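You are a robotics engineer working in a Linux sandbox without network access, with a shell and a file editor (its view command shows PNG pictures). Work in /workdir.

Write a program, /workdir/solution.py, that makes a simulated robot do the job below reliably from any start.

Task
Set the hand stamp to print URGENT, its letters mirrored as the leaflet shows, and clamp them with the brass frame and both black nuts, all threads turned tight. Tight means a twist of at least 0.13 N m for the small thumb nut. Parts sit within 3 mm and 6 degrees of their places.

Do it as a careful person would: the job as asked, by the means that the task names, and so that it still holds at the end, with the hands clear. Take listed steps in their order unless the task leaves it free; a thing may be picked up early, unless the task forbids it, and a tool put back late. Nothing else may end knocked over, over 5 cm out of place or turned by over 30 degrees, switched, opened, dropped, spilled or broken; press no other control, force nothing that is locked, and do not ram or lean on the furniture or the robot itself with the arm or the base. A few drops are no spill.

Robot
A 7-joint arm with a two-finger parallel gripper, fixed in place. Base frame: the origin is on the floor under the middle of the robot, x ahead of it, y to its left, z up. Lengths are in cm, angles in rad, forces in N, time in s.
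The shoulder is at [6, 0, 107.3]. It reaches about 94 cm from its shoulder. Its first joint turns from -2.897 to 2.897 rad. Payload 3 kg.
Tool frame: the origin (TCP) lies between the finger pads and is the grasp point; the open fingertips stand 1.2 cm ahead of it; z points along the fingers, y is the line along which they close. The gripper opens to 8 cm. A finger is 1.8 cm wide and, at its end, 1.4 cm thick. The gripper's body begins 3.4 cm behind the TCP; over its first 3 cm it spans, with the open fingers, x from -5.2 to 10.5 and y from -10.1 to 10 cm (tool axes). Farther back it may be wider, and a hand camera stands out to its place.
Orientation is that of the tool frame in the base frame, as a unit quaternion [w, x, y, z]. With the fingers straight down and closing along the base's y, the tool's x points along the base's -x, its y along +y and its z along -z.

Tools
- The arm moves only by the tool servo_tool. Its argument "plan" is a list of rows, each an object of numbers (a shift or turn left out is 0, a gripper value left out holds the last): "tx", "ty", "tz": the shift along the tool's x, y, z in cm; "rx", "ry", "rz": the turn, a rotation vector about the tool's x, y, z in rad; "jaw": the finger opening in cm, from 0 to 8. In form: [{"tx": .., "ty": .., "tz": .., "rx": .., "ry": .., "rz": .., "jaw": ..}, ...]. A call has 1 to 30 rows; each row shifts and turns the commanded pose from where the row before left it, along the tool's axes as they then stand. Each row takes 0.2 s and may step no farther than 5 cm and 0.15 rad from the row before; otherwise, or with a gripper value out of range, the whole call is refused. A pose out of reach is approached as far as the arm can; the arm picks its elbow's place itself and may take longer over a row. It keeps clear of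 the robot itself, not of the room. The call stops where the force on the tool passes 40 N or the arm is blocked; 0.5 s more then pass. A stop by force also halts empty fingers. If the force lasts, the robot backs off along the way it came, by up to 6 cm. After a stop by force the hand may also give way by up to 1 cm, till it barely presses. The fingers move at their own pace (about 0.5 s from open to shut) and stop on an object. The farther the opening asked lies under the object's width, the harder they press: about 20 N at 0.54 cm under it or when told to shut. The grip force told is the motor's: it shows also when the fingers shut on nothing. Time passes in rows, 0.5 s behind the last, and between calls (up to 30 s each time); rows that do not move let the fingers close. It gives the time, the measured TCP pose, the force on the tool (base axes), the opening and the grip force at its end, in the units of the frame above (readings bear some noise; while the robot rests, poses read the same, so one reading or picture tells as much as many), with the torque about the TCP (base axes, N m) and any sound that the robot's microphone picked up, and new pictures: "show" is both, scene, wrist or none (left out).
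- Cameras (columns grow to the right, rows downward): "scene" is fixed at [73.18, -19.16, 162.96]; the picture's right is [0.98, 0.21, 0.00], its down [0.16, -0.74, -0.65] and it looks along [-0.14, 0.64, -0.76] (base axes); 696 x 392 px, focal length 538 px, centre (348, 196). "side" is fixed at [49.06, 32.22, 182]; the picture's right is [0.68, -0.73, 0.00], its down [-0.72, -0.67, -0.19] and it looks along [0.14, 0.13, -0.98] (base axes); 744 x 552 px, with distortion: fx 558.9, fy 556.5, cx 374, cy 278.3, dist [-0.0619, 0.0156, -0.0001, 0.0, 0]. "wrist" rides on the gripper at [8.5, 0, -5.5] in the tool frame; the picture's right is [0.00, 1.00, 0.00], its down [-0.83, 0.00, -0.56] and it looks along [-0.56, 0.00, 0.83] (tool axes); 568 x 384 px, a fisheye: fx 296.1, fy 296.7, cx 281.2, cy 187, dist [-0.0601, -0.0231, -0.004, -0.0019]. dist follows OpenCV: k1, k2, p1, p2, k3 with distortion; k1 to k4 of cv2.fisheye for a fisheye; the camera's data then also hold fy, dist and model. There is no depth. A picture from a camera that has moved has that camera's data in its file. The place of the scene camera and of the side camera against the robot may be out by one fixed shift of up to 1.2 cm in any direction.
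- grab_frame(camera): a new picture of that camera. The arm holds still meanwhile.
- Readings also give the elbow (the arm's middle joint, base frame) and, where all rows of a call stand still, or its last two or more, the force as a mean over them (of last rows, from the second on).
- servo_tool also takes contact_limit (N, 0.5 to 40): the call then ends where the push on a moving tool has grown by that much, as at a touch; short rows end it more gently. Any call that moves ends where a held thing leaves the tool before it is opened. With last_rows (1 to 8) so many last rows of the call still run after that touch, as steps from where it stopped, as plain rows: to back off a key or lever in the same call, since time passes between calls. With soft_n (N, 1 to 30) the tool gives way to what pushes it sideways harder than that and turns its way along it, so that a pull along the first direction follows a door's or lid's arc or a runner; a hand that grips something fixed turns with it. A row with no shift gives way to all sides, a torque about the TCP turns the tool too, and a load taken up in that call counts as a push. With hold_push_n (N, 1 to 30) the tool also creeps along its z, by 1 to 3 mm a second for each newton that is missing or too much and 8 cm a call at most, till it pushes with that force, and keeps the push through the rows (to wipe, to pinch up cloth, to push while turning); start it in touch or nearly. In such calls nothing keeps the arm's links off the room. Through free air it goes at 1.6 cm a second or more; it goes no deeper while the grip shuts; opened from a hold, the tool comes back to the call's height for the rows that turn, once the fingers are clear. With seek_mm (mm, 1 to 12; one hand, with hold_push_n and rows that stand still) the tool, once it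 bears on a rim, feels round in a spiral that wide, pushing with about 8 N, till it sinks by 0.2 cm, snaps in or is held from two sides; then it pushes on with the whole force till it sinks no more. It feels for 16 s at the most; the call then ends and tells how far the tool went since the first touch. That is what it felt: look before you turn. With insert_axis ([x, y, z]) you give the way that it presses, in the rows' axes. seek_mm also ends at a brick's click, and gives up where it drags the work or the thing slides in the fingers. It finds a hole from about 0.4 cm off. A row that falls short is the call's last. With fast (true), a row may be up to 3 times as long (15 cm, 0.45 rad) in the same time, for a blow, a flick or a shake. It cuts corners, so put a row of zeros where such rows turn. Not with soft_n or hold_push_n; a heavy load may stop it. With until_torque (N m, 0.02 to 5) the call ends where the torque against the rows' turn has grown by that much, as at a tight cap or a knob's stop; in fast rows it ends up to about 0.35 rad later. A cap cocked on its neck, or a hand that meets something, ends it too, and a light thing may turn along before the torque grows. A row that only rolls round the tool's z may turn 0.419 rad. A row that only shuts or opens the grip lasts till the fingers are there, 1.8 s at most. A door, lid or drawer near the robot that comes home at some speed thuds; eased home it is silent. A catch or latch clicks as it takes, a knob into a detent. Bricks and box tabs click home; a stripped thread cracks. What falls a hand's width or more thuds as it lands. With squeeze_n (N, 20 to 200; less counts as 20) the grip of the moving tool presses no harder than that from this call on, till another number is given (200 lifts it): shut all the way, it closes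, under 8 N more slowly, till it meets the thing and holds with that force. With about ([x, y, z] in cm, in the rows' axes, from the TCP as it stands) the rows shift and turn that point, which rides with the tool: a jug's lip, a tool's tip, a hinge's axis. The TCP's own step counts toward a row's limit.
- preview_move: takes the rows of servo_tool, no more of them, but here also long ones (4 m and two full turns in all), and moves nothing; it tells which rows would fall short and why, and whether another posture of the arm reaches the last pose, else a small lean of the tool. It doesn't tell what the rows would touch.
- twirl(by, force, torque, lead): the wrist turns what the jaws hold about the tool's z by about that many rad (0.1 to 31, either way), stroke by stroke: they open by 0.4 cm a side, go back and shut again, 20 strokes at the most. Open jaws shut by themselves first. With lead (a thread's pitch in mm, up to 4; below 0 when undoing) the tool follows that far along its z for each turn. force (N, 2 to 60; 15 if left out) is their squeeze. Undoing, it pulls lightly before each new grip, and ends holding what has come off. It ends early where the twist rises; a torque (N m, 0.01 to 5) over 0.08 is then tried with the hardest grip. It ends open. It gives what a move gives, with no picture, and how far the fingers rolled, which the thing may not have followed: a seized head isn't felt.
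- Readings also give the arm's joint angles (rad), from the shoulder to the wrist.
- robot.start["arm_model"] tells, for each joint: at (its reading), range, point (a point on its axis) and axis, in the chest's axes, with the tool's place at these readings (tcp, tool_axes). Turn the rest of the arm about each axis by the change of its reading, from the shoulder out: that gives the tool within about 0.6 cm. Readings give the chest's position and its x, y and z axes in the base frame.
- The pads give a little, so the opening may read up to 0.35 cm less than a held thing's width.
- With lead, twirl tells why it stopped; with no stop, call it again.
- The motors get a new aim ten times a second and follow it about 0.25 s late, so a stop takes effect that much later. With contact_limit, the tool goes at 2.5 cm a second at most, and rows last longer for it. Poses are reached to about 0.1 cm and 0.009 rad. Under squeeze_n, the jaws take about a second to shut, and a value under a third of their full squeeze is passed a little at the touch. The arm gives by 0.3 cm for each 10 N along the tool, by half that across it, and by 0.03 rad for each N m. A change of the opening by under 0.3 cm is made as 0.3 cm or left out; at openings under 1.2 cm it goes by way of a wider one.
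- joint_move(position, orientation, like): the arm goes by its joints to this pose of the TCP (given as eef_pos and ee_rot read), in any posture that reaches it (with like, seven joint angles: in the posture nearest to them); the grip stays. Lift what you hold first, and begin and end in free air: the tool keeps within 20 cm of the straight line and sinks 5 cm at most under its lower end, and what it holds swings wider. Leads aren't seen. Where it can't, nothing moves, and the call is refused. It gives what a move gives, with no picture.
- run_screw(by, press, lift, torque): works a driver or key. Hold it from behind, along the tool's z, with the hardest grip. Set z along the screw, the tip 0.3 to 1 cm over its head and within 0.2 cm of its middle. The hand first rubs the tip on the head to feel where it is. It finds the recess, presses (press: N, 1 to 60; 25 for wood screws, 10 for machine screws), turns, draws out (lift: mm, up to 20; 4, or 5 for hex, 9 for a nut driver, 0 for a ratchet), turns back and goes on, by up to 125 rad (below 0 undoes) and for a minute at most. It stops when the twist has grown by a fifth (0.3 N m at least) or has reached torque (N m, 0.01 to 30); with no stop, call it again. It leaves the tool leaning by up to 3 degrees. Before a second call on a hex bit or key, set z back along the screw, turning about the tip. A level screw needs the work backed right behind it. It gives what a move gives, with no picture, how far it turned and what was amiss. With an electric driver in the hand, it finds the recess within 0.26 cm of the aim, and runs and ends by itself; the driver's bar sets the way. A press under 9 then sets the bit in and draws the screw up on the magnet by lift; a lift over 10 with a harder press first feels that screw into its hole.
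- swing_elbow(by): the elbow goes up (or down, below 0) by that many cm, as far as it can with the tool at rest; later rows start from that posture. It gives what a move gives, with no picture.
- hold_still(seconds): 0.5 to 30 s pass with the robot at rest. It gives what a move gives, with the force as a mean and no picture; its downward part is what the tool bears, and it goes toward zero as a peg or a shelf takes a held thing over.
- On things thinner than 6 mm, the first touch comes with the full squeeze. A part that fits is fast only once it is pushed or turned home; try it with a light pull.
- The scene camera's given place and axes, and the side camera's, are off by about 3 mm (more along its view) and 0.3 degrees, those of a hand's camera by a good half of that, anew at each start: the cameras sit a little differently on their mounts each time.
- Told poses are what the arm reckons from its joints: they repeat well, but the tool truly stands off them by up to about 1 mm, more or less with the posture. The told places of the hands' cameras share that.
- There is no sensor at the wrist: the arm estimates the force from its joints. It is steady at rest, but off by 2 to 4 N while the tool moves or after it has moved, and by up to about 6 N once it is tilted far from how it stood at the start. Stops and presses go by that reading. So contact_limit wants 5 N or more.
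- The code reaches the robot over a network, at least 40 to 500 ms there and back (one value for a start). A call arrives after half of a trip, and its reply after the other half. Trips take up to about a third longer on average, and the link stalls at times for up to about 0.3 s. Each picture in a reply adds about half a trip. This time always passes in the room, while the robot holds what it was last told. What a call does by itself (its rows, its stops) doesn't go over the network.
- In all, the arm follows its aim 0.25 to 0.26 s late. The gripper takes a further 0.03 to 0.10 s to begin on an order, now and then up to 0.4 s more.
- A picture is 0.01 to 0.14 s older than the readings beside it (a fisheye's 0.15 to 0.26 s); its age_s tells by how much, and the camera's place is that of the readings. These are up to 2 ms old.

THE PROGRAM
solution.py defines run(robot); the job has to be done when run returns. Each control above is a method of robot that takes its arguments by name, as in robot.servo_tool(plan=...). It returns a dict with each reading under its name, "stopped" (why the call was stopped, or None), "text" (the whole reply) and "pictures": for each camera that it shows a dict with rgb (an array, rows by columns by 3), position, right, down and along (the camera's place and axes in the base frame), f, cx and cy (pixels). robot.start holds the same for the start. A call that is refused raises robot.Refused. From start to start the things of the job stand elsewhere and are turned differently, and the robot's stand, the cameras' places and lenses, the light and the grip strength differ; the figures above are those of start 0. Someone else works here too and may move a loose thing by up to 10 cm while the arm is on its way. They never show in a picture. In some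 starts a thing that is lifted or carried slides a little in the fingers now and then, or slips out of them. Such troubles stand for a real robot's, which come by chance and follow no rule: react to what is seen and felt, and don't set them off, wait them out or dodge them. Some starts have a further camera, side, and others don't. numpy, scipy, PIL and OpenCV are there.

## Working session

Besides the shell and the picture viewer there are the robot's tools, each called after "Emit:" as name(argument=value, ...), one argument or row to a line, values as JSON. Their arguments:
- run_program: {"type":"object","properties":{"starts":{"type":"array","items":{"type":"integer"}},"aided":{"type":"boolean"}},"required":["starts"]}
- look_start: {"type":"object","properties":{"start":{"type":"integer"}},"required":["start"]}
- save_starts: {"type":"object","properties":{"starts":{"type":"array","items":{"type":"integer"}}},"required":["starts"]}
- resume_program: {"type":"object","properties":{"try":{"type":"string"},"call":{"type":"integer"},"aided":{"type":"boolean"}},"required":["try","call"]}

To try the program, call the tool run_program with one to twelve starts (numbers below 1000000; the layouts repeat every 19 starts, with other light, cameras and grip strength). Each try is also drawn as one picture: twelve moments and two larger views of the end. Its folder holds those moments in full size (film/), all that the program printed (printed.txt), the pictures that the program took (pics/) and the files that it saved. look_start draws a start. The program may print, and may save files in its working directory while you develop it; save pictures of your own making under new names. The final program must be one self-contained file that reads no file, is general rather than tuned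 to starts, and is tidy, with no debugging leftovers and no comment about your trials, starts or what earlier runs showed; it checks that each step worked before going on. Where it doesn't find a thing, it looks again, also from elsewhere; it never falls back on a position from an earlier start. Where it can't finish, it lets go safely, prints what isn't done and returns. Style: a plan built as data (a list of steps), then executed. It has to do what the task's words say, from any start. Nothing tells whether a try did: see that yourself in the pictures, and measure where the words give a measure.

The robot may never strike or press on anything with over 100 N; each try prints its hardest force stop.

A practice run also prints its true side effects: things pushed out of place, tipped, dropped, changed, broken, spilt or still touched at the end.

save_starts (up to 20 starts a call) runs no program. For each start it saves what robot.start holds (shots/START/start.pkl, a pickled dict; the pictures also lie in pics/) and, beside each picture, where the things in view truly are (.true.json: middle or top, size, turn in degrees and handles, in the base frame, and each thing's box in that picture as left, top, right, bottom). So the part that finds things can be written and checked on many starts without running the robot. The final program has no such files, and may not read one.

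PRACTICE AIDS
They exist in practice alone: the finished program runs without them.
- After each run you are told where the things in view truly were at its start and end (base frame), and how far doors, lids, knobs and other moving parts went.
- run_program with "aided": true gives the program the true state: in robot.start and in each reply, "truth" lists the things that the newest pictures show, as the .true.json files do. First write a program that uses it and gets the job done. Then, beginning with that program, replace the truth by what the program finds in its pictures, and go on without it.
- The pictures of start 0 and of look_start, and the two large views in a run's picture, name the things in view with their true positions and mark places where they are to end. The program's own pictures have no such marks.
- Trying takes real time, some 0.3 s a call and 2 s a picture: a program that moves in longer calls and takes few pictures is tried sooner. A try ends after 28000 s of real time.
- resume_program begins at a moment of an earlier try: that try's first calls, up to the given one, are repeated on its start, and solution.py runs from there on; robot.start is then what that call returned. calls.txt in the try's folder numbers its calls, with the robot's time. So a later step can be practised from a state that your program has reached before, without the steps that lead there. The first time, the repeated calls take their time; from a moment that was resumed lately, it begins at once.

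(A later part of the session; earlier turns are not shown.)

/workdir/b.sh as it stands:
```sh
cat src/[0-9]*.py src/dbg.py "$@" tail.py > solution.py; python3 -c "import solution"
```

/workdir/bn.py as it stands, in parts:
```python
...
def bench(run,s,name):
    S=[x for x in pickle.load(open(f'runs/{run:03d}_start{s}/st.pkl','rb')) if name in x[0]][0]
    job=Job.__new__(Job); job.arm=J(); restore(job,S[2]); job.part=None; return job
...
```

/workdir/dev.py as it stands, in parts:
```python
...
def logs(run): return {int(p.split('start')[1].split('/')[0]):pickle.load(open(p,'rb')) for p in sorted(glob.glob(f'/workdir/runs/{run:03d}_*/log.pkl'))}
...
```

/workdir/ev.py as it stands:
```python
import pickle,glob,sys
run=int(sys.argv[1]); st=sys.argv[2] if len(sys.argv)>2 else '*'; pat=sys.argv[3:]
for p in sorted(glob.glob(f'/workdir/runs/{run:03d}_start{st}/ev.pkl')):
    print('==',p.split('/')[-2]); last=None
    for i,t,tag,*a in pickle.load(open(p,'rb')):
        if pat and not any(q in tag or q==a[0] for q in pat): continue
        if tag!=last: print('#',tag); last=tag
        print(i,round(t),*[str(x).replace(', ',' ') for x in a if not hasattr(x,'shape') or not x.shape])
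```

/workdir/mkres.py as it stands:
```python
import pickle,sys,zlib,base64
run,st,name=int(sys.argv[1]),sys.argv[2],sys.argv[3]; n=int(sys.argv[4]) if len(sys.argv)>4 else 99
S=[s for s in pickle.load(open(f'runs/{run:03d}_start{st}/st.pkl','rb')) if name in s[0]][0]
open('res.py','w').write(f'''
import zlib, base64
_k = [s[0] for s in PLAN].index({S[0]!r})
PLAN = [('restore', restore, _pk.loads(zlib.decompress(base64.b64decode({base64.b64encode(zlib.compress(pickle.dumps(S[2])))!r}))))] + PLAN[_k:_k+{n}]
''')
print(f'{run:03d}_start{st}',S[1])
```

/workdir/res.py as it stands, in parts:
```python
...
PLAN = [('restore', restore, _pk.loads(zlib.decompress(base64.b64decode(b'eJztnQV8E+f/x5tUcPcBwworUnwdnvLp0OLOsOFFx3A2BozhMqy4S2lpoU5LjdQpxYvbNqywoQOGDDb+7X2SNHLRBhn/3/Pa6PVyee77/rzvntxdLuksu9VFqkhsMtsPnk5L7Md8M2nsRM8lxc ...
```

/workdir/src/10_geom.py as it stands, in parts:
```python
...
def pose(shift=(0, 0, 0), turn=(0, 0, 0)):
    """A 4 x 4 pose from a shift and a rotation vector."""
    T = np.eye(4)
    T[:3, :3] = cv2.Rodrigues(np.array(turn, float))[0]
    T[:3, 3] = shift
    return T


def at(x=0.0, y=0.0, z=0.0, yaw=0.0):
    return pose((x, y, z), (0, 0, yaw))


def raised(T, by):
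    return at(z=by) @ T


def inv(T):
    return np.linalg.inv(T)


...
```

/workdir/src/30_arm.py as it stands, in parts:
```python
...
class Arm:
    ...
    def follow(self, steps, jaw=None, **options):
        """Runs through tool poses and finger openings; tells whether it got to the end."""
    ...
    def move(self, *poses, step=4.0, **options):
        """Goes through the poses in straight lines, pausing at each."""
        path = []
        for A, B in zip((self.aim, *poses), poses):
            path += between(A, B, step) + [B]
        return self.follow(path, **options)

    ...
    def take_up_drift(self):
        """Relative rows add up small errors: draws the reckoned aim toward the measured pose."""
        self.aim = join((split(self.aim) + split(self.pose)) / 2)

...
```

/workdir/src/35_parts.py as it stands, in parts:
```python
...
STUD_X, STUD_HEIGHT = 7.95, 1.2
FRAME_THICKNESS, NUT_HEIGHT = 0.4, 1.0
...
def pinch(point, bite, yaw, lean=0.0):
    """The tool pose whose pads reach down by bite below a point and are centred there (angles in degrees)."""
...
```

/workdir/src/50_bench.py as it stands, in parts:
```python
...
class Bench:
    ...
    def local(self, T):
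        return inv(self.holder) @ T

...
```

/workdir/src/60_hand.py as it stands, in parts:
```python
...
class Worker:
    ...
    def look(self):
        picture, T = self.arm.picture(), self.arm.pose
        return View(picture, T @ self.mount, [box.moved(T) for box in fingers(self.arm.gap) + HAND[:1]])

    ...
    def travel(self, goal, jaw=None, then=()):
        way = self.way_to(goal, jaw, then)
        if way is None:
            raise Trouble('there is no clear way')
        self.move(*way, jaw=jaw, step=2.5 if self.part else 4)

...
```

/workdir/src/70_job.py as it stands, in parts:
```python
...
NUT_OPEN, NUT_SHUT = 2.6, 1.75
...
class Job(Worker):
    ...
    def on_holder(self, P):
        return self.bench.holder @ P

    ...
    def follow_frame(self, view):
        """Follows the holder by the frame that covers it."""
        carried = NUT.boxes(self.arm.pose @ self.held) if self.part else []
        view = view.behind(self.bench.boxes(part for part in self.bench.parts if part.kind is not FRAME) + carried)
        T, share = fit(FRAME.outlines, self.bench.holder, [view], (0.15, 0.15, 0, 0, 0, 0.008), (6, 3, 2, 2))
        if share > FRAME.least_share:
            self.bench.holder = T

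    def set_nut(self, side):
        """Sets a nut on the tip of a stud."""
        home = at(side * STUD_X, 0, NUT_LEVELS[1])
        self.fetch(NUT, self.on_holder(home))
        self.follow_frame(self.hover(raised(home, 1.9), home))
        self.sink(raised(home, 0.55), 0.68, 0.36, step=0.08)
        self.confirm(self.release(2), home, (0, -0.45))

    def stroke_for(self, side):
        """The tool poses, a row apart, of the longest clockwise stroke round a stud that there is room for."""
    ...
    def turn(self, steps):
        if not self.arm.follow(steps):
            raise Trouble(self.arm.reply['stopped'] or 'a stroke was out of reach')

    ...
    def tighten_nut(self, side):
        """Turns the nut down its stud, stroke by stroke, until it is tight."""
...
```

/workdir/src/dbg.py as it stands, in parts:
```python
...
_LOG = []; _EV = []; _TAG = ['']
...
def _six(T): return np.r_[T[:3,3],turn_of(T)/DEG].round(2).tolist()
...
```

```bash
cd /workdir && for a in "032 57" "032 67" "032 61" "033 74" "037 89" "040 93"; do python3 ev.py $a "right nut" "brass frame" | cut -c1-150; done
```

```text
== 032_start57
# lay on the brass frame
137 258 take frame grip x-7.3 yaw-90 lean34 skew0 [14.41 -9.83 -6.78 0.08 0.13 -5.49]
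138 259 take [-0.01 -0.03 -0.04 -0.13 -0.33 0.25] 0.81
141 263 fit_held [0.0 0.02 -0.02 -1.51 -0.11 -0.11] 0.84
144 270 fit_held [0.0 0.0 -0.04 -0.34 -0.08 0.0] 0.82
144 270 refit_holder [0.0 -0.01 0.0 0.0 0.0 -0.12] 0.99
146 272 fit_held [-0.0 -0.0 0.03 0.42 -0.13 0.01] 0.75
149 277 release [0.04 -0.06 1.5 -0.06 5.4 -0.21] [0.3 1.7 0.3]
152 280 find_placed [-0.07 -0.03 -0.11 -0.6 -0.69 -0.38] 0.77
152 280 find_placed [-0.06 -0.02 -1.26 -0.42 -0.4 -0.44] 0.73
# set on the right nut
153 283 take nut grip x-0.1 yaw-105 lean45 skew0 [1.74 -7.52 -8.2 0.0 0.0 0.05]
154 284 take [-0.04 -0.03 0.0 0.0 0.0 0.0] 1.0
157 288 fit_held [-0.0 -0.02 0.04 -1.46 -0.0 0.0] 0.72
160 294 fit_held [-0.0 -0.02 -0.1 -0.4 -0.01 0.0] 0.78
160 294 follow_frame [-0.01 0.02 0.0 0.0 0.0 -0.11] 0.73
165 302 release [7.93 -0.08 0.77 0.06 0.16 -0.19] [-0.8 2.0 0.7]
168 305 find_placed [-0.06 -0.05 -0.01 0.0 0.0 -0.0] 0.81
168 305 find_placed [-0.06 -0.07 0.28 0.0 0.0 -0.0] 0.81
# tighten the right nut
170 308 follow_frame [-0.06 -0.02 0.0 0.0 0.0 -0.08] 0.6
234 549 twist 0.27 [2.0 2.0 2.0 2.0 2.0 2.0 2.0 2.02 2.05] 37.2
255 572 twist None [2.08 2.08 2.05 2.02 2.02 2.0 2.0 2.0 2.02] 37.0
276 595 twist None [2.08 2.08 2.08 2.05 2.02 2.0 2.0 2.0 2.02] 37.4
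297 619 twist None [2.08 2.08 2.08 2.05 2.02 2.0 2.0 2.0 2.02] 37.5
318 642 twist None [2.05 2.08 2.08 2.05 2.05 2.02 2.0 2.0 2.02] 37.1
339 665 twist None [2.05 2.08 2.08 2.05 2.05 2.02 2.0 2.0 2.0] 37.5
360 688 twist None [2.05 2.08 2.08 2.08 2.05 2.02 2.0 2.0 2.0] 36.9
381 711 twist None [2.05 2.08 2.08 2.08 2.05 2.02 2.0 2.0 2.0] 37.3
402 735 twist None [2.05 2.05 2.08 2.08 2.05 2.02 2.02 2.0 2.0] 37.2
423 758 twist 0.09 [2.02 2.05 2.08 2.08 2.05 2.02 2.02 2.0 2.0] 37.2
444 781 twist None [2.05 2.05 2.08 2.08 2.05 2.02 2.02 2.0 2.0] 37.4
465 804 twist 0.21 [2.02 2.05 2.08 2.08 2.08 2.05 2.02 2.0 2.0] 36.6
467 806 find_placed [0.01 0.01 -0.19 0.0 0.0 -0.0] 0.81
467 806 find_placed [0.03 0.03 -0.41 0.0 0.0 -0.0] 0.75
== 032_start67
# lay on the brass frame
151 357 take frame grip x-7.3 yaw-90 lean34 skew0 [14.33 -16.25 -6.74 0.79 -0.4 -27.35]
152 358 take [-0.0 -0.01 -0.07 -0.07 -0.18 -0.03] 0.67
155 364 fit_held [0.01 0.02 -0.03 -1.94 -0.15 0.15] 0.6
158 372 fit_held [-0.01 -0.0 -0.04 -0.68 -0.02 0.05] 0.74
158 372 refit_holder [0.04 0.02 0.0 0.0 0.0 -0.09] 0.99
160 375 fit_held [0.0 0.02 0.06 1.21 -0.03 -0.01] 0.69
165 383 release [0.05 -0.06 1.52 0.23 5.64 -0.04] [-1.7 -0.5 -2.0]
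168 388 find_placed [-0.05 0.04 -0.09 0.09 -1.2 -0.06] 0.62
168 388 find_placed [-0.01 0.07 -1.16 0.29 -0.28 -0.26] 0.59
# set on the right nut
169 392 take nut grip x-0.1 yaw-105 lean45 skew0 [-1.29 -15.43 -8.2 0.0 0.0 -0.14]
170 393 take [-0.02 0.0 0.0 0.0 0.0 0.0] 0.92
173 398 fit_held [-0.01 -0.04 -0.05 -0.94 -0.01 0.0] 0.75
176 406 fit_held [0.0 -0.03 -0.12 -0.98 0.01 -0.0] 0.75
176 406 follow_frame [0.06 0.0 0.0 0.0 0.0 -0.02] 0.68
181 415 release [7.92 -0.01 0.77 -0.04 0.02 0.23] [-0.5 1.4 1.2]
184 420 find_placed [-0.04 -0.02 -0.08 0.0 0.0 -0.0] 0.75
184 420 find_placed [-0.04 -0.05 0.2 0.0 0.0 -0.0] 0.69
# tighten the right nut
186 424 follow_frame [-0.05 0.04 0.0 0.0 0.0 -0.13] 0.68
237 697 twist None [2.01 2.01 2.01 2.01 2.01 2.01 2.01 2.01 2.01] 37.1
258 730 twist None [2.04 2.04 2.04 2.07 2.07 2.07 2.07 2.04 2.01] 36.8
279 763 twist 0.19 [2.01 2.01 2.01 2.04 2.07 2.07 2.07 2.07 2.04] 36.9
300 795 twist 0.15 [2.01 2.01 2.01 2.01 2.04 2.07 2.07 2.07 2.04] 37.4
321 827 twist 0.4 [2.04 2.01 2.01 2.04 2.04 2.04 2.07 2.07 2.04] 36.6
323 830 find_placed [-0.06 -0.09 -0.1 0.0 0.0 -0.0] 0.53
323 830 find_placed [-0.05 -0.07 -0.38 0.0 0.0 -0.0] 0.47
== 032_start61
# lay on the brass frame
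167 274 take frame grip x-7.3 yaw-90 lean34 skew0 [8.47 -14.19 -6.85 1.53 0.34 -16.71]
168 275 take [-0.09 0.02 0.05 -0.17 -0.76 -0.21] 0.8
171 279 fit_held [0.01 0.01 0.01 -2.72 -0.1 0.04] 0.88
174 285 fit_held [-0.0 -0.01 -0.05 -0.77 -0.07 0.01] 0.83
174 285 refit_holder [0.03 -0.03 0.0 0.0 0.0 -0.13] 0.99
176 287 fit_held [-0.0 -0.01 -0.32 -0.96 0.25 0.27] 0.78
179 292 release [0.02 0.03 1.47 0.14 5.46 0.0] [-1.1 0.9 -0.3]
182 295 find_placed [-0.09 -0.05 -0.15 -0.05 -1.5 0.87] 0.73
182 295 find_placed [-0.07 -0.04 -1.27 0.05 -1.08 0.77] 0.72
# set on the right nut
183 298 take nut grip x-0.0 yaw-105 lean25 skew0 [15.02 -24.19 -8.2 0.0 0.0 0.11]
184 299 take [-0.01 0.01 0.0 0.0 0.0 0.0] 0.94
187 303 fit_held [-0.02 -0.03 -0.05 1.21 -0.02 -0.0] 0.94
190 310 fit_held [-0.01 -0.03 -0.08 0.64 -0.01 -0.0] 1.0
190 310 follow_frame [0.03 0.0 0.0 0.0 0.0 0.53] 0.65
195 317 release [7.96 0.02 0.98 0.0 0.05 -0.25] [-0.4 -1.4 3.6]
198 320 find_placed [-0.01 -0.09 -0.07 0.0 0.0 0.0] 0.92
198 320 find_placed [-0.02 -0.12 0.29 0.0 0.0 0.0] 0.92
# tighten the right nut
200 324 follow_frame [0.03 -0.02 0.0 0.0 0.0 0.05] 0.66
249 516 twist 0.27 [2.04 2.0 2.0 2.04 2.07 2.07 2.07 2.04 2.04] 31.5
270 539 twist 0.28 [2.04 2.0 2.0 2.04 2.07 2.07 2.07 2.07 2.04] 31.0
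291 564 twist 0.26 [2.04 2.0 2.0 2.04 2.07 2.07 2.07 2.04 2.04] 30.8
293 566 find_placed [-0.05 -0.08 -0.11 0.0 0.0 -0.0] 0.86
293 566 find_placed [-0.02 -0.08 -0.35 0.0 0.0 -0.0] 0.83
== 033_start74
# lay on the brass frame
185 374 take frame grip x-7.3 yaw-90 lean34 skew0 [12.98 -17.8 -6.73 0.37 -0.09 4.1]
186 375 take [-0.04 0.02 -0.05 -0.18 0.25 -0.09] 0.85
189 380 fit_held [0.02 -0.03 0.04 -0.49 -0.16 0.17] 0.8
192 387 fit_held [-0.0 -0.02 -0.07 -0.88 -0.04 0.0] 0.8
192 387 refit_holder [0.01 -0.02 0.0 0.0 0.0 -0.08] 0.99
194 390 fit_held [0.01 -0.01 -0.02 0.38 -0.22 0.03] 0.68
199 397 release [0.03 -0.02 1.54 -0.07 5.52 -0.15] [-0.7 -1.0 -2.9]
202 401 find_placed [-0.09 0.01 -0.07 -0.48 -0.99 0.15] 0.68
202 401 find_placed [-0.07 0.03 -1.16 -0.5 -0.47 0.06] 0.7
# set on the right nut
202 401 shift nut
203 408 take nut grip x-0.0 yaw0 lean-0 skew0 [-3.65 -10.47 -8.2 0.0 0.0 120.05]
204 409 take [-0.03 -0.02 0.0 0.0 0.0 0.0] 1.0
207 414 fit_held [0.01 -0.01 -0.03 0.01 2.0 -0.0] 0.71
208 416 set_down [-0.0 -13.0 -8.2 0.0 0.0 120.0]
210 419 fit_held [0.03 0.01 -0.03 -0.01 0.99 0.0] 0.94
212 422 release [-0.03 -12.98 -8.03 0.1 0.01 120.06] [0.6 -1.7 0.9]
215 432 take nut grip x-0.1 yaw-105 lean45 skew0 [-0.0 -13.0 -8.2 0.0 0.0 -0.0]
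216 433 take [-0.03 -0.03 0.0 0.0 0.0 0.0] 1.0
219 438 fit_held [-0.01 -0.02 -0.04 -1.46 0.0 -0.0] 0.81
222 445 fit_held [0.0 0.0 -0.12 -0.45 0.01 -0.0] 0.84
222 445 follow_frame [-0.01 0.03 0.0 0.0 0.0 0.12] 0.85
227 452 release [7.95 -0.04 0.75 -0.1 0.32 0.31] [0.0 0.0 2.6]
230 456 find_placed [0.0 -0.01 -0.1 0.0 0.0 -0.0] 0.75
230 456 find_placed [-0.0 -0.03 0.17 0.0 0.0 -0.0] 0.78
# tighten the right nut
232 460 follow_frame [0.03 0.04 0.0 0.0 0.0 -0.05] 0.54
255 572 stop stopped in row 12: the held thing left the tool; the commanded pose is [82.01 44.48 85.3] [-0.8 -0.5 -0.3] 0.16
255 572 TROUBLE stopped in row 12: the held thing left the tool; the commanded pose is now the m
258 578 follow_frame [0.02 -0.08 0.0 0.0 0.0 -0.23] 0.64
302 718 twist 0.37 [2.03 2.02 1.99 2.0 2.02 2.05 2.06 2.06 2.06] 43.9
323 745 twist 0.31 [2.03 2.02 1.99 2.0 2.02 2.05 2.06 2.06 2.06] 43.9
344 771 twist 0.35 [2.03 2.02 1.99 2.0 2.02 2.05 2.06 2.06 2.06] 43.9
346 773 find_placed [0.01 -0.02 -0.1 0.0 0.0 0.0] 0.61
346 773 find_placed [0.02 0.0 -0.33 0.0 0.0 0.0] 0.56
== 037_start89
# lay on the brass frame
188 355 take frame grip x2.5 yaw0 lean-0 skew0 [12.91 -12.38 -6.69 -0.79 -0.75 0.35]
189 356 take [-0.05 -0.07 -0.01 0.07 0.53 -0.38] 0.8
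192 360 fit_held [-0.01 0.02 -0.03 -0.01 0.18 -0.35] 0.52
195 367 fit_held [-0.0 0.01 0.01 -0.05 -0.02 -0.06] 0.53
195 367 refit_holder [-0.0 0.03 0.0 0.0 0.0 -0.05] 0.93
197 370 fit_held [0.03 -0.0 0.06 -0.01 -0.64 0.1] 0.43
202 378 release [-0.02 0.01 0.59 0.07 -0.1 0.17] [-0.5 -0.3 1.5]
205 382 find_placed [-0.1 0.01 0.05 0.03 -0.4 0.0] 0.76
205 382 find_placed [-0.07 0.01 -0.99 -0.1 -1.22 -0.02] 0.72
# set on the right nut
207 391 take nut grip x-0.0 yaw-105 lean25 skew0 [1.93 -23.96 -8.2 0.0 0.0 0.07]
208 392 take [0.05 -0.02 0.0 0.0 0.0 0.0] 0.97
211 397 fit_held [-0.01 -0.04 -0.08 1.02 -0.01 -0.0] 0.84
214 404 fit_held [-0.0 -0.02 -0.06 0.94 -0.01 -0.0] 0.76
214 404 follow_frame [0.03 -0.01 0.0 0.0 0.0 -0.02] 0.74
221 413 fit_held [-0.01 -0.01 -0.04 0.73 -0.03 -0.0] 0.88
226 420 release [7.93 -0.11 0.79 -0.0 0.12 0.04] [0.7 1.2 2.0]
229 423 find_placed [-0.04 -0.05 -0.02 0.0 0.0 0.0] 0.94
229 423 find_placed [-0.05 -0.09 0.34 0.0 0.0 0.0] 0.94
# tighten the right nut
231 427 follow_frame [-0.04 0.07 0.0 0.0 0.0 -0.11] 0.67
270 617 twist 0.18 [2.04 2.02 2.02 2.02 2.02 2.04 2.06 2.09] 31.2
281 637 twist 0.24 [2.09 2.06 2.04 2.02 2.02 2.04 2.06 2.09] 31.3
293 659 twist 0.3 [2.09 2.06 2.04 2.02 2.04 2.04 2.04 2.06 2.09] 30.8
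295 661 find_placed [-0.0 -0.05 -0.11 0.0 0.0 -0.0] 0.69
295 661 find_placed [0.01 -0.05 -0.37 0.0 0.0 -0.0] 0.58
== 040_start93
# lay on the brass frame
145 275 take frame grip x-7.3 yaw-90 lean34 skew0 [12.91 -17.75 -6.77 0.12 0.12 4.22]
146 276 take [-0.01 -0.01 0.0 -0.1 -0.44 0.06] 0.7
149 281 fit_held [0.01 0.05 0.02 -0.97 -0.12 0.17] 0.75
152 287 fit_held [0.0 -0.01 -0.06 -1.06 -0.12 -0.03] 0.79
152 287 refit_holder [-0.02 0.03 0.0 0.0 0.0 0.08] 0.99
154 290 fit_held [0.01 -0.0 0.02 0.31 -0.13 0.04] 0.7
156 293 release [0.03 0.06 1.42 -0.02 5.57 -0.02] [0.0 -0.1 -1.0]
159 297 find_placed [-0.04 0.05 0.03 -1.16 -0.35 0.08] 0.58
159 297 find_placed [-0.03 0.06 -1.08 -1.04 0.07 -0.02] 0.57
# set on the right nut
160 299 take nut grip x-0.0 yaw-105 lean33 skew0 [-3.64 -10.53 -8.2 0.0 0.0 -0.09]
161 300 take [-0.02 0.01 0.0 0.0 0.0 0.0] 0.86
164 304 fit_held [-0.01 -0.03 -0.12 1.05 -0.03 -0.0] 0.88
167 311 fit_held [-0.0 -0.01 -0.04 0.45 0.01 0.0] 0.75
167 311 follow_frame [0.06 0.04 0.0 0.0 0.0 0.1] 0.62
172 318 stop stopped in row 10: the force on the tool changed by as much as was ask [81.97 44.49 84.83] [0.3 0.0 0.8] -0.03
172 318 release [8.0 -0.05 0.84 0.24 -0.41 0.18] [0.3 0.0 0.8]
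175 322 find_placed [-0.01 -0.07 -0.06 0.0 0.0 0.0] 0.81
175 322 find_placed [-0.01 -0.11 0.25 0.0 0.0 0.0] 0.86
# tighten the right nut
177 325 follow_frame [-0.0 0.1 0.0 0.0 0.0 -0.2] 0.54
231 564 twist 0.41 [2.11 2.11 2.09 2.05 2.05 2.03 2.03 2.05] 25.8
242 582 twist 0.25 [2.11 2.11 2.07 2.05 2.05 2.03 2.03 2.05] 25.8
253 601 twist 0.39 [2.11 2.11 2.07 2.05 2.05 2.03 2.03 2.05] 25.8
255 603 find_placed [-0.06 -0.11 -0.06 0.0 0.0 -0.0] 0.64
255 603 find_placed [-0.05 -0.09 -0.29 0.0 0.0 -0.0] 0.58
```

```bash
cd /workdir && python3 mkres.py 40 76 "set on the right nut" 0 && cat > xe.py <<'EOF'

def _yaw(self, side):
    p = self.on_holder(at(side * STUD_X))[:2, 3]
    for _, r in _LOG[::-1]:
        for th in r.get('truth', []):
            if 'nut' in th['name'] and 'centre' in th and np.linalg.norm(np.array(th['centre'][:2]) - p) < 2: return th['yaw'], th['centre'], th.get('tilt')
def one(self, side):
    self.set_nut(side); a = _yaw(self, side)
    self.tighten_nut(side); b = _yaw(self, side)
    print('SIDE', side, a, b, 'past', (a[0] - b[0]) % 360)
EOF
echo "PLAN += [('one L', one, -1), ('one R', one, 1)]" > xf.py; sh b.sh res.py xe.py xf.py
```

```text
040_start76 176
```

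Emit:
resume_program(
  try="040_start76",
  call=176,
  aided=true,
)

```text
start 76: the program ran to its end; ended at 949 s after 196 calls; force stops 0; side effects: none; picture: runs/043_start76/film.png
truly, at the start (base frame, cm): letter u block middle [65.1, 45.1, 75.2], turned 155.0 degrees; letter r block middle [45.9, 49.6, 75.2], turned 140.0 degrees; letter g block middle [55.5, 48.9, 75.2], turned 40.0 degrees; letter e block middle [63.8, 28.1, 75.2], turned 162.0 degrees; letter n block middle [59.7, 36.6, 75.2], turned 71.0 degrees; letter t block middle [67.2, 35.5, 75.2], turned -169.0 degrees; brass frame middle [79.7, 33.0, 75.6], turned -50.0 degrees; small thumb nut middle [72.3, 43.6, 74.5], turned 110.0 degrees; small thumb nut middle [68.0, 26.3, 74.5], turned 72.0 degrees; letter f block middle [51.5, 45.4, 75.2], turned -39.0 degrees
truly, at the end (base frame, cm): letter u block middle [79.4, 47.2, 82.6], turned -45.0 degrees; letter r block middle [78.2, 48.4, 82.6], turned -45.0 degrees; letter g block middle [76.9, 49.7, 82.6], turned -45.0 degrees; letter e block middle [75.7, 50.9, 82.6], turned -45.0 degrees; letter n block middle [74.5, 52.1, 82.6], turned 135.0 degrees; letter t block middle [73.2, 53.4, 82.6], turned -45.0 degrees; brass frame middle [76.4, 50.2, 82.4], turned -46.0 degrees; small thumb nut middle [70.8, 55.9, 83.1], turned 78.0 degrees; small thumb nut middle [82.1, 44.5, 83.1], turned 37.0 degrees; stamp holder middle [76.4, 50.2, 79.5], turned -45.0 degrees; frame rest middle [79.7, 33.0, 74.7], turned -50.0 degrees; sender label middle [99.3, 27.5, 80.5], turned 45.0 degrees; letter c block middle [60.9, 46.6, 75.2], turned -49.0 degrees; stamp leaflet middle [90.9, 71.1, 87.3], turned -53.0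 degrees; green seal middle [103.0, 23.1, 80.6], turned -45.0 degrees; sticker feeder middle [105.3, 25.4, 77.2], turned -45.0 degrees
truly, parts that move: white carton right bottom flap turns from 90 (shut) to 0 (open) degrees: -0 at the start, -0 to -0 on the way, -0 at the end; white carton right wall turns from 90 (shut) to 0 (open) degrees: 2 at the start, 2 to 2 on the way, 2 at the end
The nut stands still in the hardest grip and bears 0.27 N m.
SIDE -1 (112.0, [70.7, 55.9, 83.6], 0) (77.0, [70.7, 55.9, 83.1], 0) past 35.0
The nut stands still in the hardest grip and bears 0.23 N m.
SIDE 1 (71.0, [82.0, 44.5, 83.6], 0) (37.0, [82.1, 44.5, 83.1], 0) past 34.0
The stamp is set to URGENT and clamped.
t 948.8 calls 191 cpu 4
```

```bash
cd /workdir && python3 mkres.py 40 76 "tighten the right nut" 0 && cat > xf.py <<'EOF'
def two(self, side):
    self.tighten_nut(side); b = _yaw(self, side)
    print('SIDE', side, b, 'past', (113 - b[0]) % 360)
PLAN += [('one L', one, -1), ('two R', two, 1)]
EOF
sh b.sh res.py xe.py xf.py
```

```text
040_start76 215
```

Emit:
resume_program(
  try="040_start76",
  call=215,
  aided=true,
)

```text
start 76: the program ran to its end; ended at 1047 s after 227 calls; force stops 1, the hardest at 42 N; side effects: none; picture: runs/044_start76/film.png
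truly, at the start (base frame, cm): letter u block middle [65.1, 45.1, 75.2], turned 155.0 degrees; letter r block middle [45.9, 49.6, 75.2], turned 140.0 degrees; letter g block middle [55.5, 48.9, 75.2], turned 40.0 degrees; letter e block middle [63.8, 28.1, 75.2], turned 162.0 degrees; letter n block middle [59.7, 36.6, 75.2], turned 71.0 degrees; letter t block middle [67.2, 35.5, 75.2], turned -169.0 degrees; brass frame middle [79.7, 33.0, 75.6], turned -50.0 degrees; small thumb nut middle [72.3, 43.6, 74.5], turned 110.0 degrees; small thumb nut middle [68.0, 26.3, 74.5], turned 72.0 degrees; letter f block middle [51.5, 45.4, 75.2], turned -39.0 degrees
truly, at the end (base frame, cm): letter u block middle [79.4, 47.2, 82.6], turned -45.0 degrees; letter r block middle [78.2, 48.4, 82.6], turned -45.0 degrees; letter g block middle [76.9, 49.7, 82.6], turned -45.0 degrees; letter e block middle [75.7, 50.9, 82.6], turned -45.0 degrees; letter n block middle [74.5, 52.1, 82.6], turned 135.0 degrees; letter t block middle [73.2, 53.4, 82.6], turned -45.0 degrees; brass frame middle [76.4, 50.3, 82.4], turned -46.0 degrees; small thumb nut middle [82.1, 44.5, 83.1], turned 75.0 degrees; small thumb nut middle [70.8, 55.9, 83.1], turned 38.0 degrees; stamp holder middle [76.4, 50.2, 79.5], turned -45.0 degrees; frame rest middle [79.7, 33.0, 74.7], turned -50.0 degrees; sender label middle [99.3, 27.5, 80.5], turned 45.0 degrees; letter c block middle [60.9, 46.6, 75.2], turned -49.0 degrees; stamp leaflet middle [90.9, 71.1, 87.3], turned -53.0 degrees; green seal middle [103.0, 23.1, 80.6], turned -45.0 degrees; sticker feeder middle [105.3, 25.4, 77.2], turned -45.0 degrees
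The nut stands still in the hardest grip and bears 0.28 N m.
SIDE -1 (71.0, [70.7, 55.8, 83.6], 0) (38.0, [70.8, 55.9, 83.1], 0) past 33.0
two R: stopped in row 10: the force on the tool passed its limit at 42 N (the readings are from after the stop); the commanded pose is now the measured one
The nut stands still in the hardest grip and bears 0.29 N m.
SIDE 1 (75.0, [82.1, 44.5, 83.1], 0) past 38.0
The stamp is set to URGENT and clamped.
t 1047.2 calls 223 cpu 4
```

```bash
cd /workdir && cat > q5.py <<'EOF'
from dev import *
import re,collections
for run in (32,33,36,37,40):
  for s,L in logs(run).items():
    out=[]
    for i,(t,r) in enumerate(L):
        ex=[k for k in r if 'sound' in k or 'mic' in k or 'hear' in k]
        if ex: out.append((i,t[-12:],r[ex[0]]))
    print(run,s,out[:8])
print(L[100][1]['text']); print(L[100][1].keys())
EOF
python3 q5.py | cut -c1-400; python3 ev.py 044 76 stop; python3 - <<'EOF'
from dev import *
L=logs(44)[76]
for i,(t,r) in enumerate(L):
    if r['stopped'] and 'passed' in r['stopped']:
        for j in range(i-4,i+2): q=L[j][1]; print(j,q['time_s'],q['eef_pos'],q['finger_gap'],q['ft_force'],q['ft_torque'],q['joint angles'])
EOF
```

```text
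32 57 []
32 61 []
32 64 []
32 67 []
33 58 []
33 63 []
33 64 []
33 74 []
36 59 []
36 65 []
36 66 [(249, 'the left nut', 'thud')]
36 68 []
36 69 []
37 71 []
37 72 []
37 73 []
37 75 []
37 89 []
40 71 []
40 76 []
40 77 []
40 86 []
40 90 []
40 93 []
time_s: 202.1
eef_pos: [75.59, 50.9, 85.65]
ee_rot: [-0.116, 0.882, 0.362, 0.277]
ft_force: [-0.1, -0.1, -1.4]
ft_torque: [0.06, 0.08, -0.05]
finger_gap: 1.43
grasp_force: 25.9
joint angles: [0.192, 1.25, 0.7, 1.073, -0.923, 0.457, -2.909]
elbow: [36.42, 11.29, 111.28]
joints allow a turn about the tool's z of: [5.76, -0.698]
chest position: [0.01, -0.0, 107.3]
chest axes: [[1.0, 0.0, 0.0], [0.0, 1.0, 0.0], [0.0, 0.0, 1.0]]
dict_keys(['stopped', 'text', 'time_s', 'eef_pos', 'ee_rot', 'ft_force', 'ft_torque', 'finger_gap', 'grasp_force', 'joint angles', 'elbow', "joints allow a turn about the tool's z of", 'chest position', 'chest axes', 'truth', 'pictures'])
== 044_start76
# two R
129 744 stop stopped in row 10: the force on the tool passed its limit at 42 N (the [82.37 45.29 84.97] [-0.4 0.3 -0.4] -0.32
125 732.8 [81.73, 44.77, 86.51] 2.89 [0.7, -0.8, -1.1] [-0.07, 0.17, -0.15] [0.663, 1.192, -0.185, 0.92, -0.695, 0.518, -1.888]
126 734.7 [81.78, 44.81, 84.4] 2.89 [1.6, -0.5, -1.0] [-0.11, 0.37, -0.05] [0.66, 1.246, -0.188, 0.873, -0.695, 0.515, -1.878]
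127 735.9 [81.79, 44.79, 84.41] 2.58 [1.6, -1.2, -0.8] [-0.14, 0.36, -0.07] [0.66, 1.246, -0.188, 0.874, -0.695, 0.513, -1.878]
128 741.1 [81.78, 44.78, 84.5] 2.58 [1.6, -0.5, -0.2] [-0.01, 0.34, -0.16] [0.675, 1.244, -0.22, 0.883, -0.651, 0.499, -1.892]
129 743.7 [82.37, 45.29, 84.97] 2.58 [-0.4, 0.3, -0.4] [-0.12, -0.1, -0.32] [0.134, 1.382, 0.714, 0.937, -0.67, 0.265, -3.337]
130 745.7 [82.32, 45.27, 88.27] 2.58 [0.1, 0.3, -0.5] [-0.23, 0.21, -0.17] [0.11, 1.309, 0.721, 0.998, -0.672, 0.286, -3.311]
```

```bash
cd /workdir && python3 mkres.py 40 76 "make sure" 0 && cat > xg.py <<'EOF'

def _nut(self, tag):
    self.arm.follow([self.arm.aim], show='wrist')
    p = self.arm.pose[:2, 3]
    r = [(th['yaw'], th['centre'][2]) for th in self.arm.reply.get('truth', []) if 'nut' in th['name'] and 'centre' in th and np.linalg.norm(np.array(th['centre'][:2]) - p) < 3]
    f = [(th['yaw'], th['centre'], th['foot_top_z']) for th in self.arm.reply.get('truth', []) if 'brass' in th['name']]
    print(tag, r, f)
    return r[0][0]
def enter(self, side):
    stroke = self.stroke_for(side)
    entry = int(np.argmax([abs(self.bench.local(T)[1, 1]) for T in stroke]))
    self.travel(raised(stroke[entry], 2), jaw=NUT_OPEN + 0.3)
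    before = self.bench.holder
    self.follow_frame(self.look())
    stroke = [self.bench.holder @ inv(before) @ T for T in stroke]
    self.move(stroke[entry], contact_limit=10)
    self.arm.follow([NUT_OPEN, *stroke[entry:]])
    return stroke
def redo(self, side, counts):
    stroke = enter(self, side)
    y0 = _nut(self, 'before')
    fwd = [*stroke[::-1], stroke[0], NUT_SHUT, *stroke[1:], stroke[-1], NUT_OPEN]
    back = [NUT_SHUT, *stroke[::-1], stroke[0], NUT_OPEN, *stroke[1:], stroke[-1]]
    for n in counts:
        for k in range(n): self.turn(back); self.arm.take_up_drift()
        _nut(self, f'undone {n}')
        for k in range(n + 2): self.turn(fwd); self.arm.take_up_drift()
        y = _nut(self, f'redone {n}')
        if 15 < (y0 - y) % 360 < 90: break
    self.move(raised(self.arm.aim, 2), step=0.9)
EOF
echo "PLAN += [('redo', redo, 1, (3, 7, 16, 38))]" > xf.py; sh b.sh res.py xg.py xf.py
```

```text
040_start76 382
```

Emit:
resume_program(
  try="040_start76",
  call=382,
  aided=true,
)

```text
start 76: the program ran to its end; ended at 1122 s after 36 calls; force stops 0; side effects: none; picture: runs/045_start76/film.png
truly, at the start (base frame, cm): letter u block middle [65.1, 45.1, 75.2], turned 155.0 degrees; letter r block middle [45.9, 49.6, 75.2], turned 140.0 degrees; letter g block middle [55.5, 48.9, 75.2], turned 40.0 degrees; letter e block middle [63.8, 28.1, 75.2], turned 162.0 degrees; letter n block middle [59.7, 36.6, 75.2], turned 71.0 degrees; letter t block middle [67.2, 35.5, 75.2], turned -169.0 degrees; brass frame middle [79.7, 33.0, 75.6], turned -50.0 degrees; small thumb nut middle [72.3, 43.6, 74.5], turned 110.0 degrees; small thumb nut middle [68.0, 26.3, 74.5], turned 72.0 degrees; letter f block middle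 [51.5, 45.4, 75.2], turned -39.0 degrees
truly, at the end (base frame, cm): letter u block middle [79.3, 47.2, 82.6], turned -45.0 degrees; letter r block middle [78.1, 48.4, 82.6], turned -45.0 degrees; letter g block middle [76.8, 49.7, 82.6], turned -45.0 degrees; letter e block middle [75.6, 50.9, 82.6], turned -45.0 degrees; letter n block middle [74.4, 52.2, 82.6], turned 135.0 degrees; letter t block middle [73.1, 53.5, 82.6], turned -45.0 degrees; brass frame middle [76.3, 50.2, 82.4], turned -46.0 degrees; small thumb nut middle [82.0, 44.5, 83.1], turned 88.0 degrees; small thumb nut middle [70.7, 55.9, 83.1], turned 38.0 degrees; stamp holder middle [76.3, 50.2, 79.5], turned -45.0 degrees; frame rest middle [79.7, 33.0, 74.7], turned -50.0 degrees; letter c block middle [60.9, 46.6, 75.2], turned -49.0 degrees; sender label middle [99.3, 27.5, 80.5], turned 45.0 degrees; stamp leaflet middle [90.9, 71.1, 87.3], turned -53.0 degrees; green seal middle [103.0, 23.1, 80.6], turned -45.0 degrees; sticker feeder middle [105.3, 25.4, 77.2], turned -45.0 degrees
before [(110.0, 83.1)] [(-46.0, [76.3, 50.2, 82.4], [82.2, 82.6])]
undone 3 [(-81.0, 83.1)] [(-45.0, [76.2, 50.2, 82.4], [82.2, 82.6])]
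redone 3 [(110.0, 83.1)] [(-45.0, [76.3, 50.2, 82.4], [82.2, 82.6])]
undone 7 [(148.0, 83.2)] [(-45.0, [76.2, 50.2, 82.4], [82.2, 82.6])]
redone 7 [(88.0, 83.1)] [(-46.0, [76.3, 50.2, 82.4], [82.2, 82.6])]
The stamp is set to URGENT and clamped.
t 1121.7 calls 36 cpu 2
```

```bash
cd /workdir && head -5 runs/041_start76/calls.txt; sed -n 212,222p runs/041_start76/calls.txt | cut -c1-150; wc -l runs/041_start76/calls.txt; python3 - <<'EOF'
from dev import *
L=logs(41)[76]
for i,(t,r) in enumerate(L):
    if 60<i<78: print(i,r['time_s'],[(th['yaw'],th['centre'][2]) for th in r.get('truth',[]) if 'nut' in th['name'] and th['centre'][2]>80],bool(r.get('pictures')))
EOF
cat runs/041_start76/calls.txt | sed -n 60,80p | cut -c1-100
```

```text
1 2.9 s servo_tool
2 3.9 s servo_tool
3 5.2 s preview_move
4 12.0 s servo_tool
5 13.0 s servo_tool
212 380.1 s servo_tool
213 382.1 s servo_tool
214 383.8 s servo_tool
215 384.8 s servo_tool
216 386.5 s preview_move
217 388.8 s servo_tool
218 389.8 s servo_tool
219 391.8 s servo_tool
220 392.9 s servo_tool
221 393.9 s servo_tool
222 396.6 s servo_tool
345 runs/041_start76/calls.txt
61 562.3 [(175.0, 83.3)] True
62 567.8 [(119.0, 83.3)] False
63 568.7 [(119.0, 83.3)] True
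64 574.2 [(65.0, 83.2)] False
65 575.3 [(65.0, 83.2)] True
66 580.7 [(10.0, 83.2)] False
67 581.6 [(10.0, 83.2)] True
68 587.0 [(-43.0, 83.2)] False
69 588.0 [(-43.0, 83.2)] True
70 593.4 [(-98.0, 83.2)] False
71 594.4 [(-98.0, 83.2)] True
72 599.7 [(-159.0, 83.2)] False
73 600.7 [(-159.0, 83.2)] True
74 606.6 [(144.0, 83.2)] False
75 607.6 [(144.0, 83.2)] True
76 613.1 [(90.0, 83.2)] False
77 614.1 [(90.0, 83.2)] True
60 115.7 s servo_tool
61 116.7 s servo_tool
62 118.7 s servo_tool
63 120.9 s servo_tool
64 122.1 s servo_tool
65 123.2 s servo_tool
66 124.5 s servo_tool
67 126.1 s servo_tool
68 127.6 s servo_tool
69 128.7 s servo_tool
70 129.6 s preview_move
71 136.5 s servo_tool
72 142.1 s servo_tool
73 143.0 s servo_tool
74 145.9 s servo_tool
75 147.9 s servo_tool
76 148.8 s servo_tool
77 150.6 s servo_tool
78 151.2 s preview_move
79 158.1 s servo_tool
80 165.4 s servo_tool
```

```bash
cd /workdir && grep -n " 581\.[5-7] s" runs/041_start76/calls.txt; python3 mkres.py 40 76 "tighten the right nut" 0 && cat > xf.py <<'EOF'
def press(self, x, yaw):
    T = self.on_holder(pinch((x, 1.35 * 0, FRAME_THICKNESS + 0.75), 0.75, yaw, 30))
    print('press', _six(self.bench.local(T)))
def finish(self, side, n=14):
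    stroke = enter(self, side)
    fwd = [*stroke[::-1], stroke[0], NUT_SHUT, *stroke[1:], stroke[-1], NUT_OPEN]
    for k in range(n): self.turn(fwd); self.arm.take_up_drift()
    print('PAST', (113 - _nut(self, 'end')) % 360)
def up(self):
    self.arm.aim = self.arm.pose
    self.move(raised(self.arm.aim, 2), step=0.9)
def press_left(self):
    # the open fingers straddle the left stud and press on the frame
    T = self.on_holder(pinch((-STUD_X, 0, FRAME_THICKNESS + 0.75), 0.75, 255, 45))
    self.travel(raised(T, 2), jaw=1.3)
    self.arm.move(raised(T, -0.6), step=0.15, contact_limit=12)
    print('pressed', self.arm.reply['stopped'], self.arm.reply['ft_force'], _six(self.bench.local(self.arm.pose)))
    self.move(raised(self.arm.aim, 2), step=0.9)
PLAN += [('up', up), ('press', press_left), ('finish', finish, 1)]
EOF
sh b.sh res.py xg.py xf.py
```

```text
283:283 581.6 s servo_tool
040_start76 215
```

Emit:
resume_program(
  try="041_start76",
  call=283,
  aided=true,
)

```text
start 76: the program ran to its end; ended at 728 s after 40 calls; force stops 0; side effects: none; picture: runs/046_start76/film.png
truly, at the start (base frame, cm): letter u block middle [65.1, 45.1, 75.2], turned 155.0 degrees; letter r block middle [45.9, 49.6, 75.2], turned 140.0 degrees; letter g block middle [55.5, 48.9, 75.2], turned 40.0 degrees; letter e block middle [63.8, 28.1, 75.2], turned 162.0 degrees; letter n block middle [59.7, 36.6, 75.2], turned 71.0 degrees; letter t block middle [67.2, 35.5, 75.2], turned -169.0 degrees; brass frame middle [79.7, 33.0, 75.6], turned -50.0 degrees; small thumb nut middle [72.3, 43.6, 74.5], turned 110.0 degrees; small thumb nut middle [68.0, 26.3, 74.5], turned 72.0 degrees; letter f block middle [51.5, 45.4, 75.2], turned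 -39.0 degrees
truly, at the end (base frame, cm): letter u block middle [79.4, 47.1, 82.6], turned -45.0 degrees; letter r block middle [78.2, 48.3, 82.6], turned -45.0 degrees; letter g block middle [76.9, 49.6, 82.6], turned -45.0 degrees; letter e block middle [75.7, 50.8, 82.6], turned -45.0 degrees; letter n block middle [74.5, 52.1, 82.6], turned 135.0 degrees; letter t block middle [73.2, 53.4, 82.6], turned -45.0 degrees; brass frame middle [76.3, 50.1, 82.4], turned -45.0 degrees; small thumb nut middle [82.0, 44.5, 83.1], turned 86.0 degrees; small thumb nut middle [68.0, 26.3, 74.5], turned 72.0 degrees; stamp holder middle [76.4, 50.2, 79.5], turned -45.0 degrees; frame rest middle [79.7, 33.0, 74.7], turned -50.0 degrees; sender label middle [99.3, 27.5, 80.5], turned 45.0 degrees; letter c block middle [60.9, 46.6, 75.2], turned -49.0 degrees; stamp leaflet middle [90.9, 71.1, 87.3], turned -53.0 degrees; green seal middle [103.0, 23.1, 80.6], turned -45.0 degrees; sticker feeder middle [105.3, 25.4, 77.2], turned -45.0 degrees
pressed None [-2.1, -2.0, 8.0] [-7.91, -0.14, 1.9, -115.56, -88.07, -48.04]
finish: stopped in row 12: the held thing left the tool; the commanded pose is now the measured one
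end [(86.0, 83.1)] [(-45.0, [76.3, 50.1, 82.4], [82.2, 82.6])]
PAST 27.0
The stamp is set to URGENT and clamped.
t 727.5 calls 38 cpu 2
```

```bash
cd /workdir && sed -i 's/raised(T, -0.6), step=0.15/raised(T, 0.6), step=0.15/' xf.py && sh b.sh res.py xg.py xf.py
```

```text
(no output)
```

Emit:
resume_program(
  try="041_start76",
  call=283,
  aided=true,
)

```text
start 76: the program ran to its end; ended at 675 s after 26 calls; force stops 0; side effects: none; picture: runs/047_start76/film.png
truly, at the start (base frame, cm): letter u block middle [65.1, 45.1, 75.2], turned 155.0 degrees; letter r block middle [45.9, 49.6, 75.2], turned 140.0 degrees; letter g block middle [55.5, 48.9, 75.2], turned 40.0 degrees; letter e block middle [63.8, 28.1, 75.2], turned 162.0 degrees; letter n block middle [59.7, 36.6, 75.2], turned 71.0 degrees; letter t block middle [67.2, 35.5, 75.2], turned -169.0 degrees; brass frame middle [79.7, 33.0, 75.6], turned -50.0 degrees; small thumb nut middle [72.3, 43.6, 74.5], turned 110.0 degrees; small thumb nut middle [68.0, 26.3, 74.5], turned 72.0 degrees; letter f block middle [51.5, 45.4, 75.2], turned -39.0 degrees
truly, at the end (base frame, cm): letter u block middle [79.4, 47.1, 82.6], turned -45.0 degrees; letter r block middle [78.1, 48.4, 82.6], turned -45.0 degrees; letter g block middle [76.9, 49.6, 82.6], turned -45.0 degrees; letter e block middle [75.7, 50.9, 82.6], turned -45.0 degrees; letter n block middle [74.5, 52.1, 82.6], turned 135.0 degrees; letter t block middle [73.2, 53.4, 82.6], turned -45.0 degrees; brass frame middle [76.3, 50.2, 82.4], turned -45.0 degrees; small thumb nut middle [82.0, 44.5, 83.1], turned 91.0 degrees; small thumb nut middle [68.0, 26.3, 74.5], turned 72.0 degrees; stamp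 holder middle [76.4, 50.2, 79.5], turned -45.0 degrees; frame rest middle [79.7, 33.0, 74.7], turned -50.0 degrees; sender label middle [99.3, 27.5, 80.5], turned 45.0 degrees; letter c block middle [60.9, 46.6, 75.2], turned -49.0 degrees; stamp leaflet middle [90.9, 71.1, 87.3], turned -53.0 degrees; green seal middle [103.0, 23.1, 80.6], turned -45.0 degrees; sticker feeder middle [105.3, 25.4, 77.2], turned -45.0 degrees
pressed None [-0.2, -0.7, -0.3] [-7.94, -0.16, 2.38, -115.66, -88.29, -47.96]
end [(91.0, 83.1)] [(-45.0, [76.3, 50.2, 82.4], [82.2, 82.6])]
PAST 22.0
The stamp is set to URGENT and clamped.
t 675.3 calls 25 cpu 2
```

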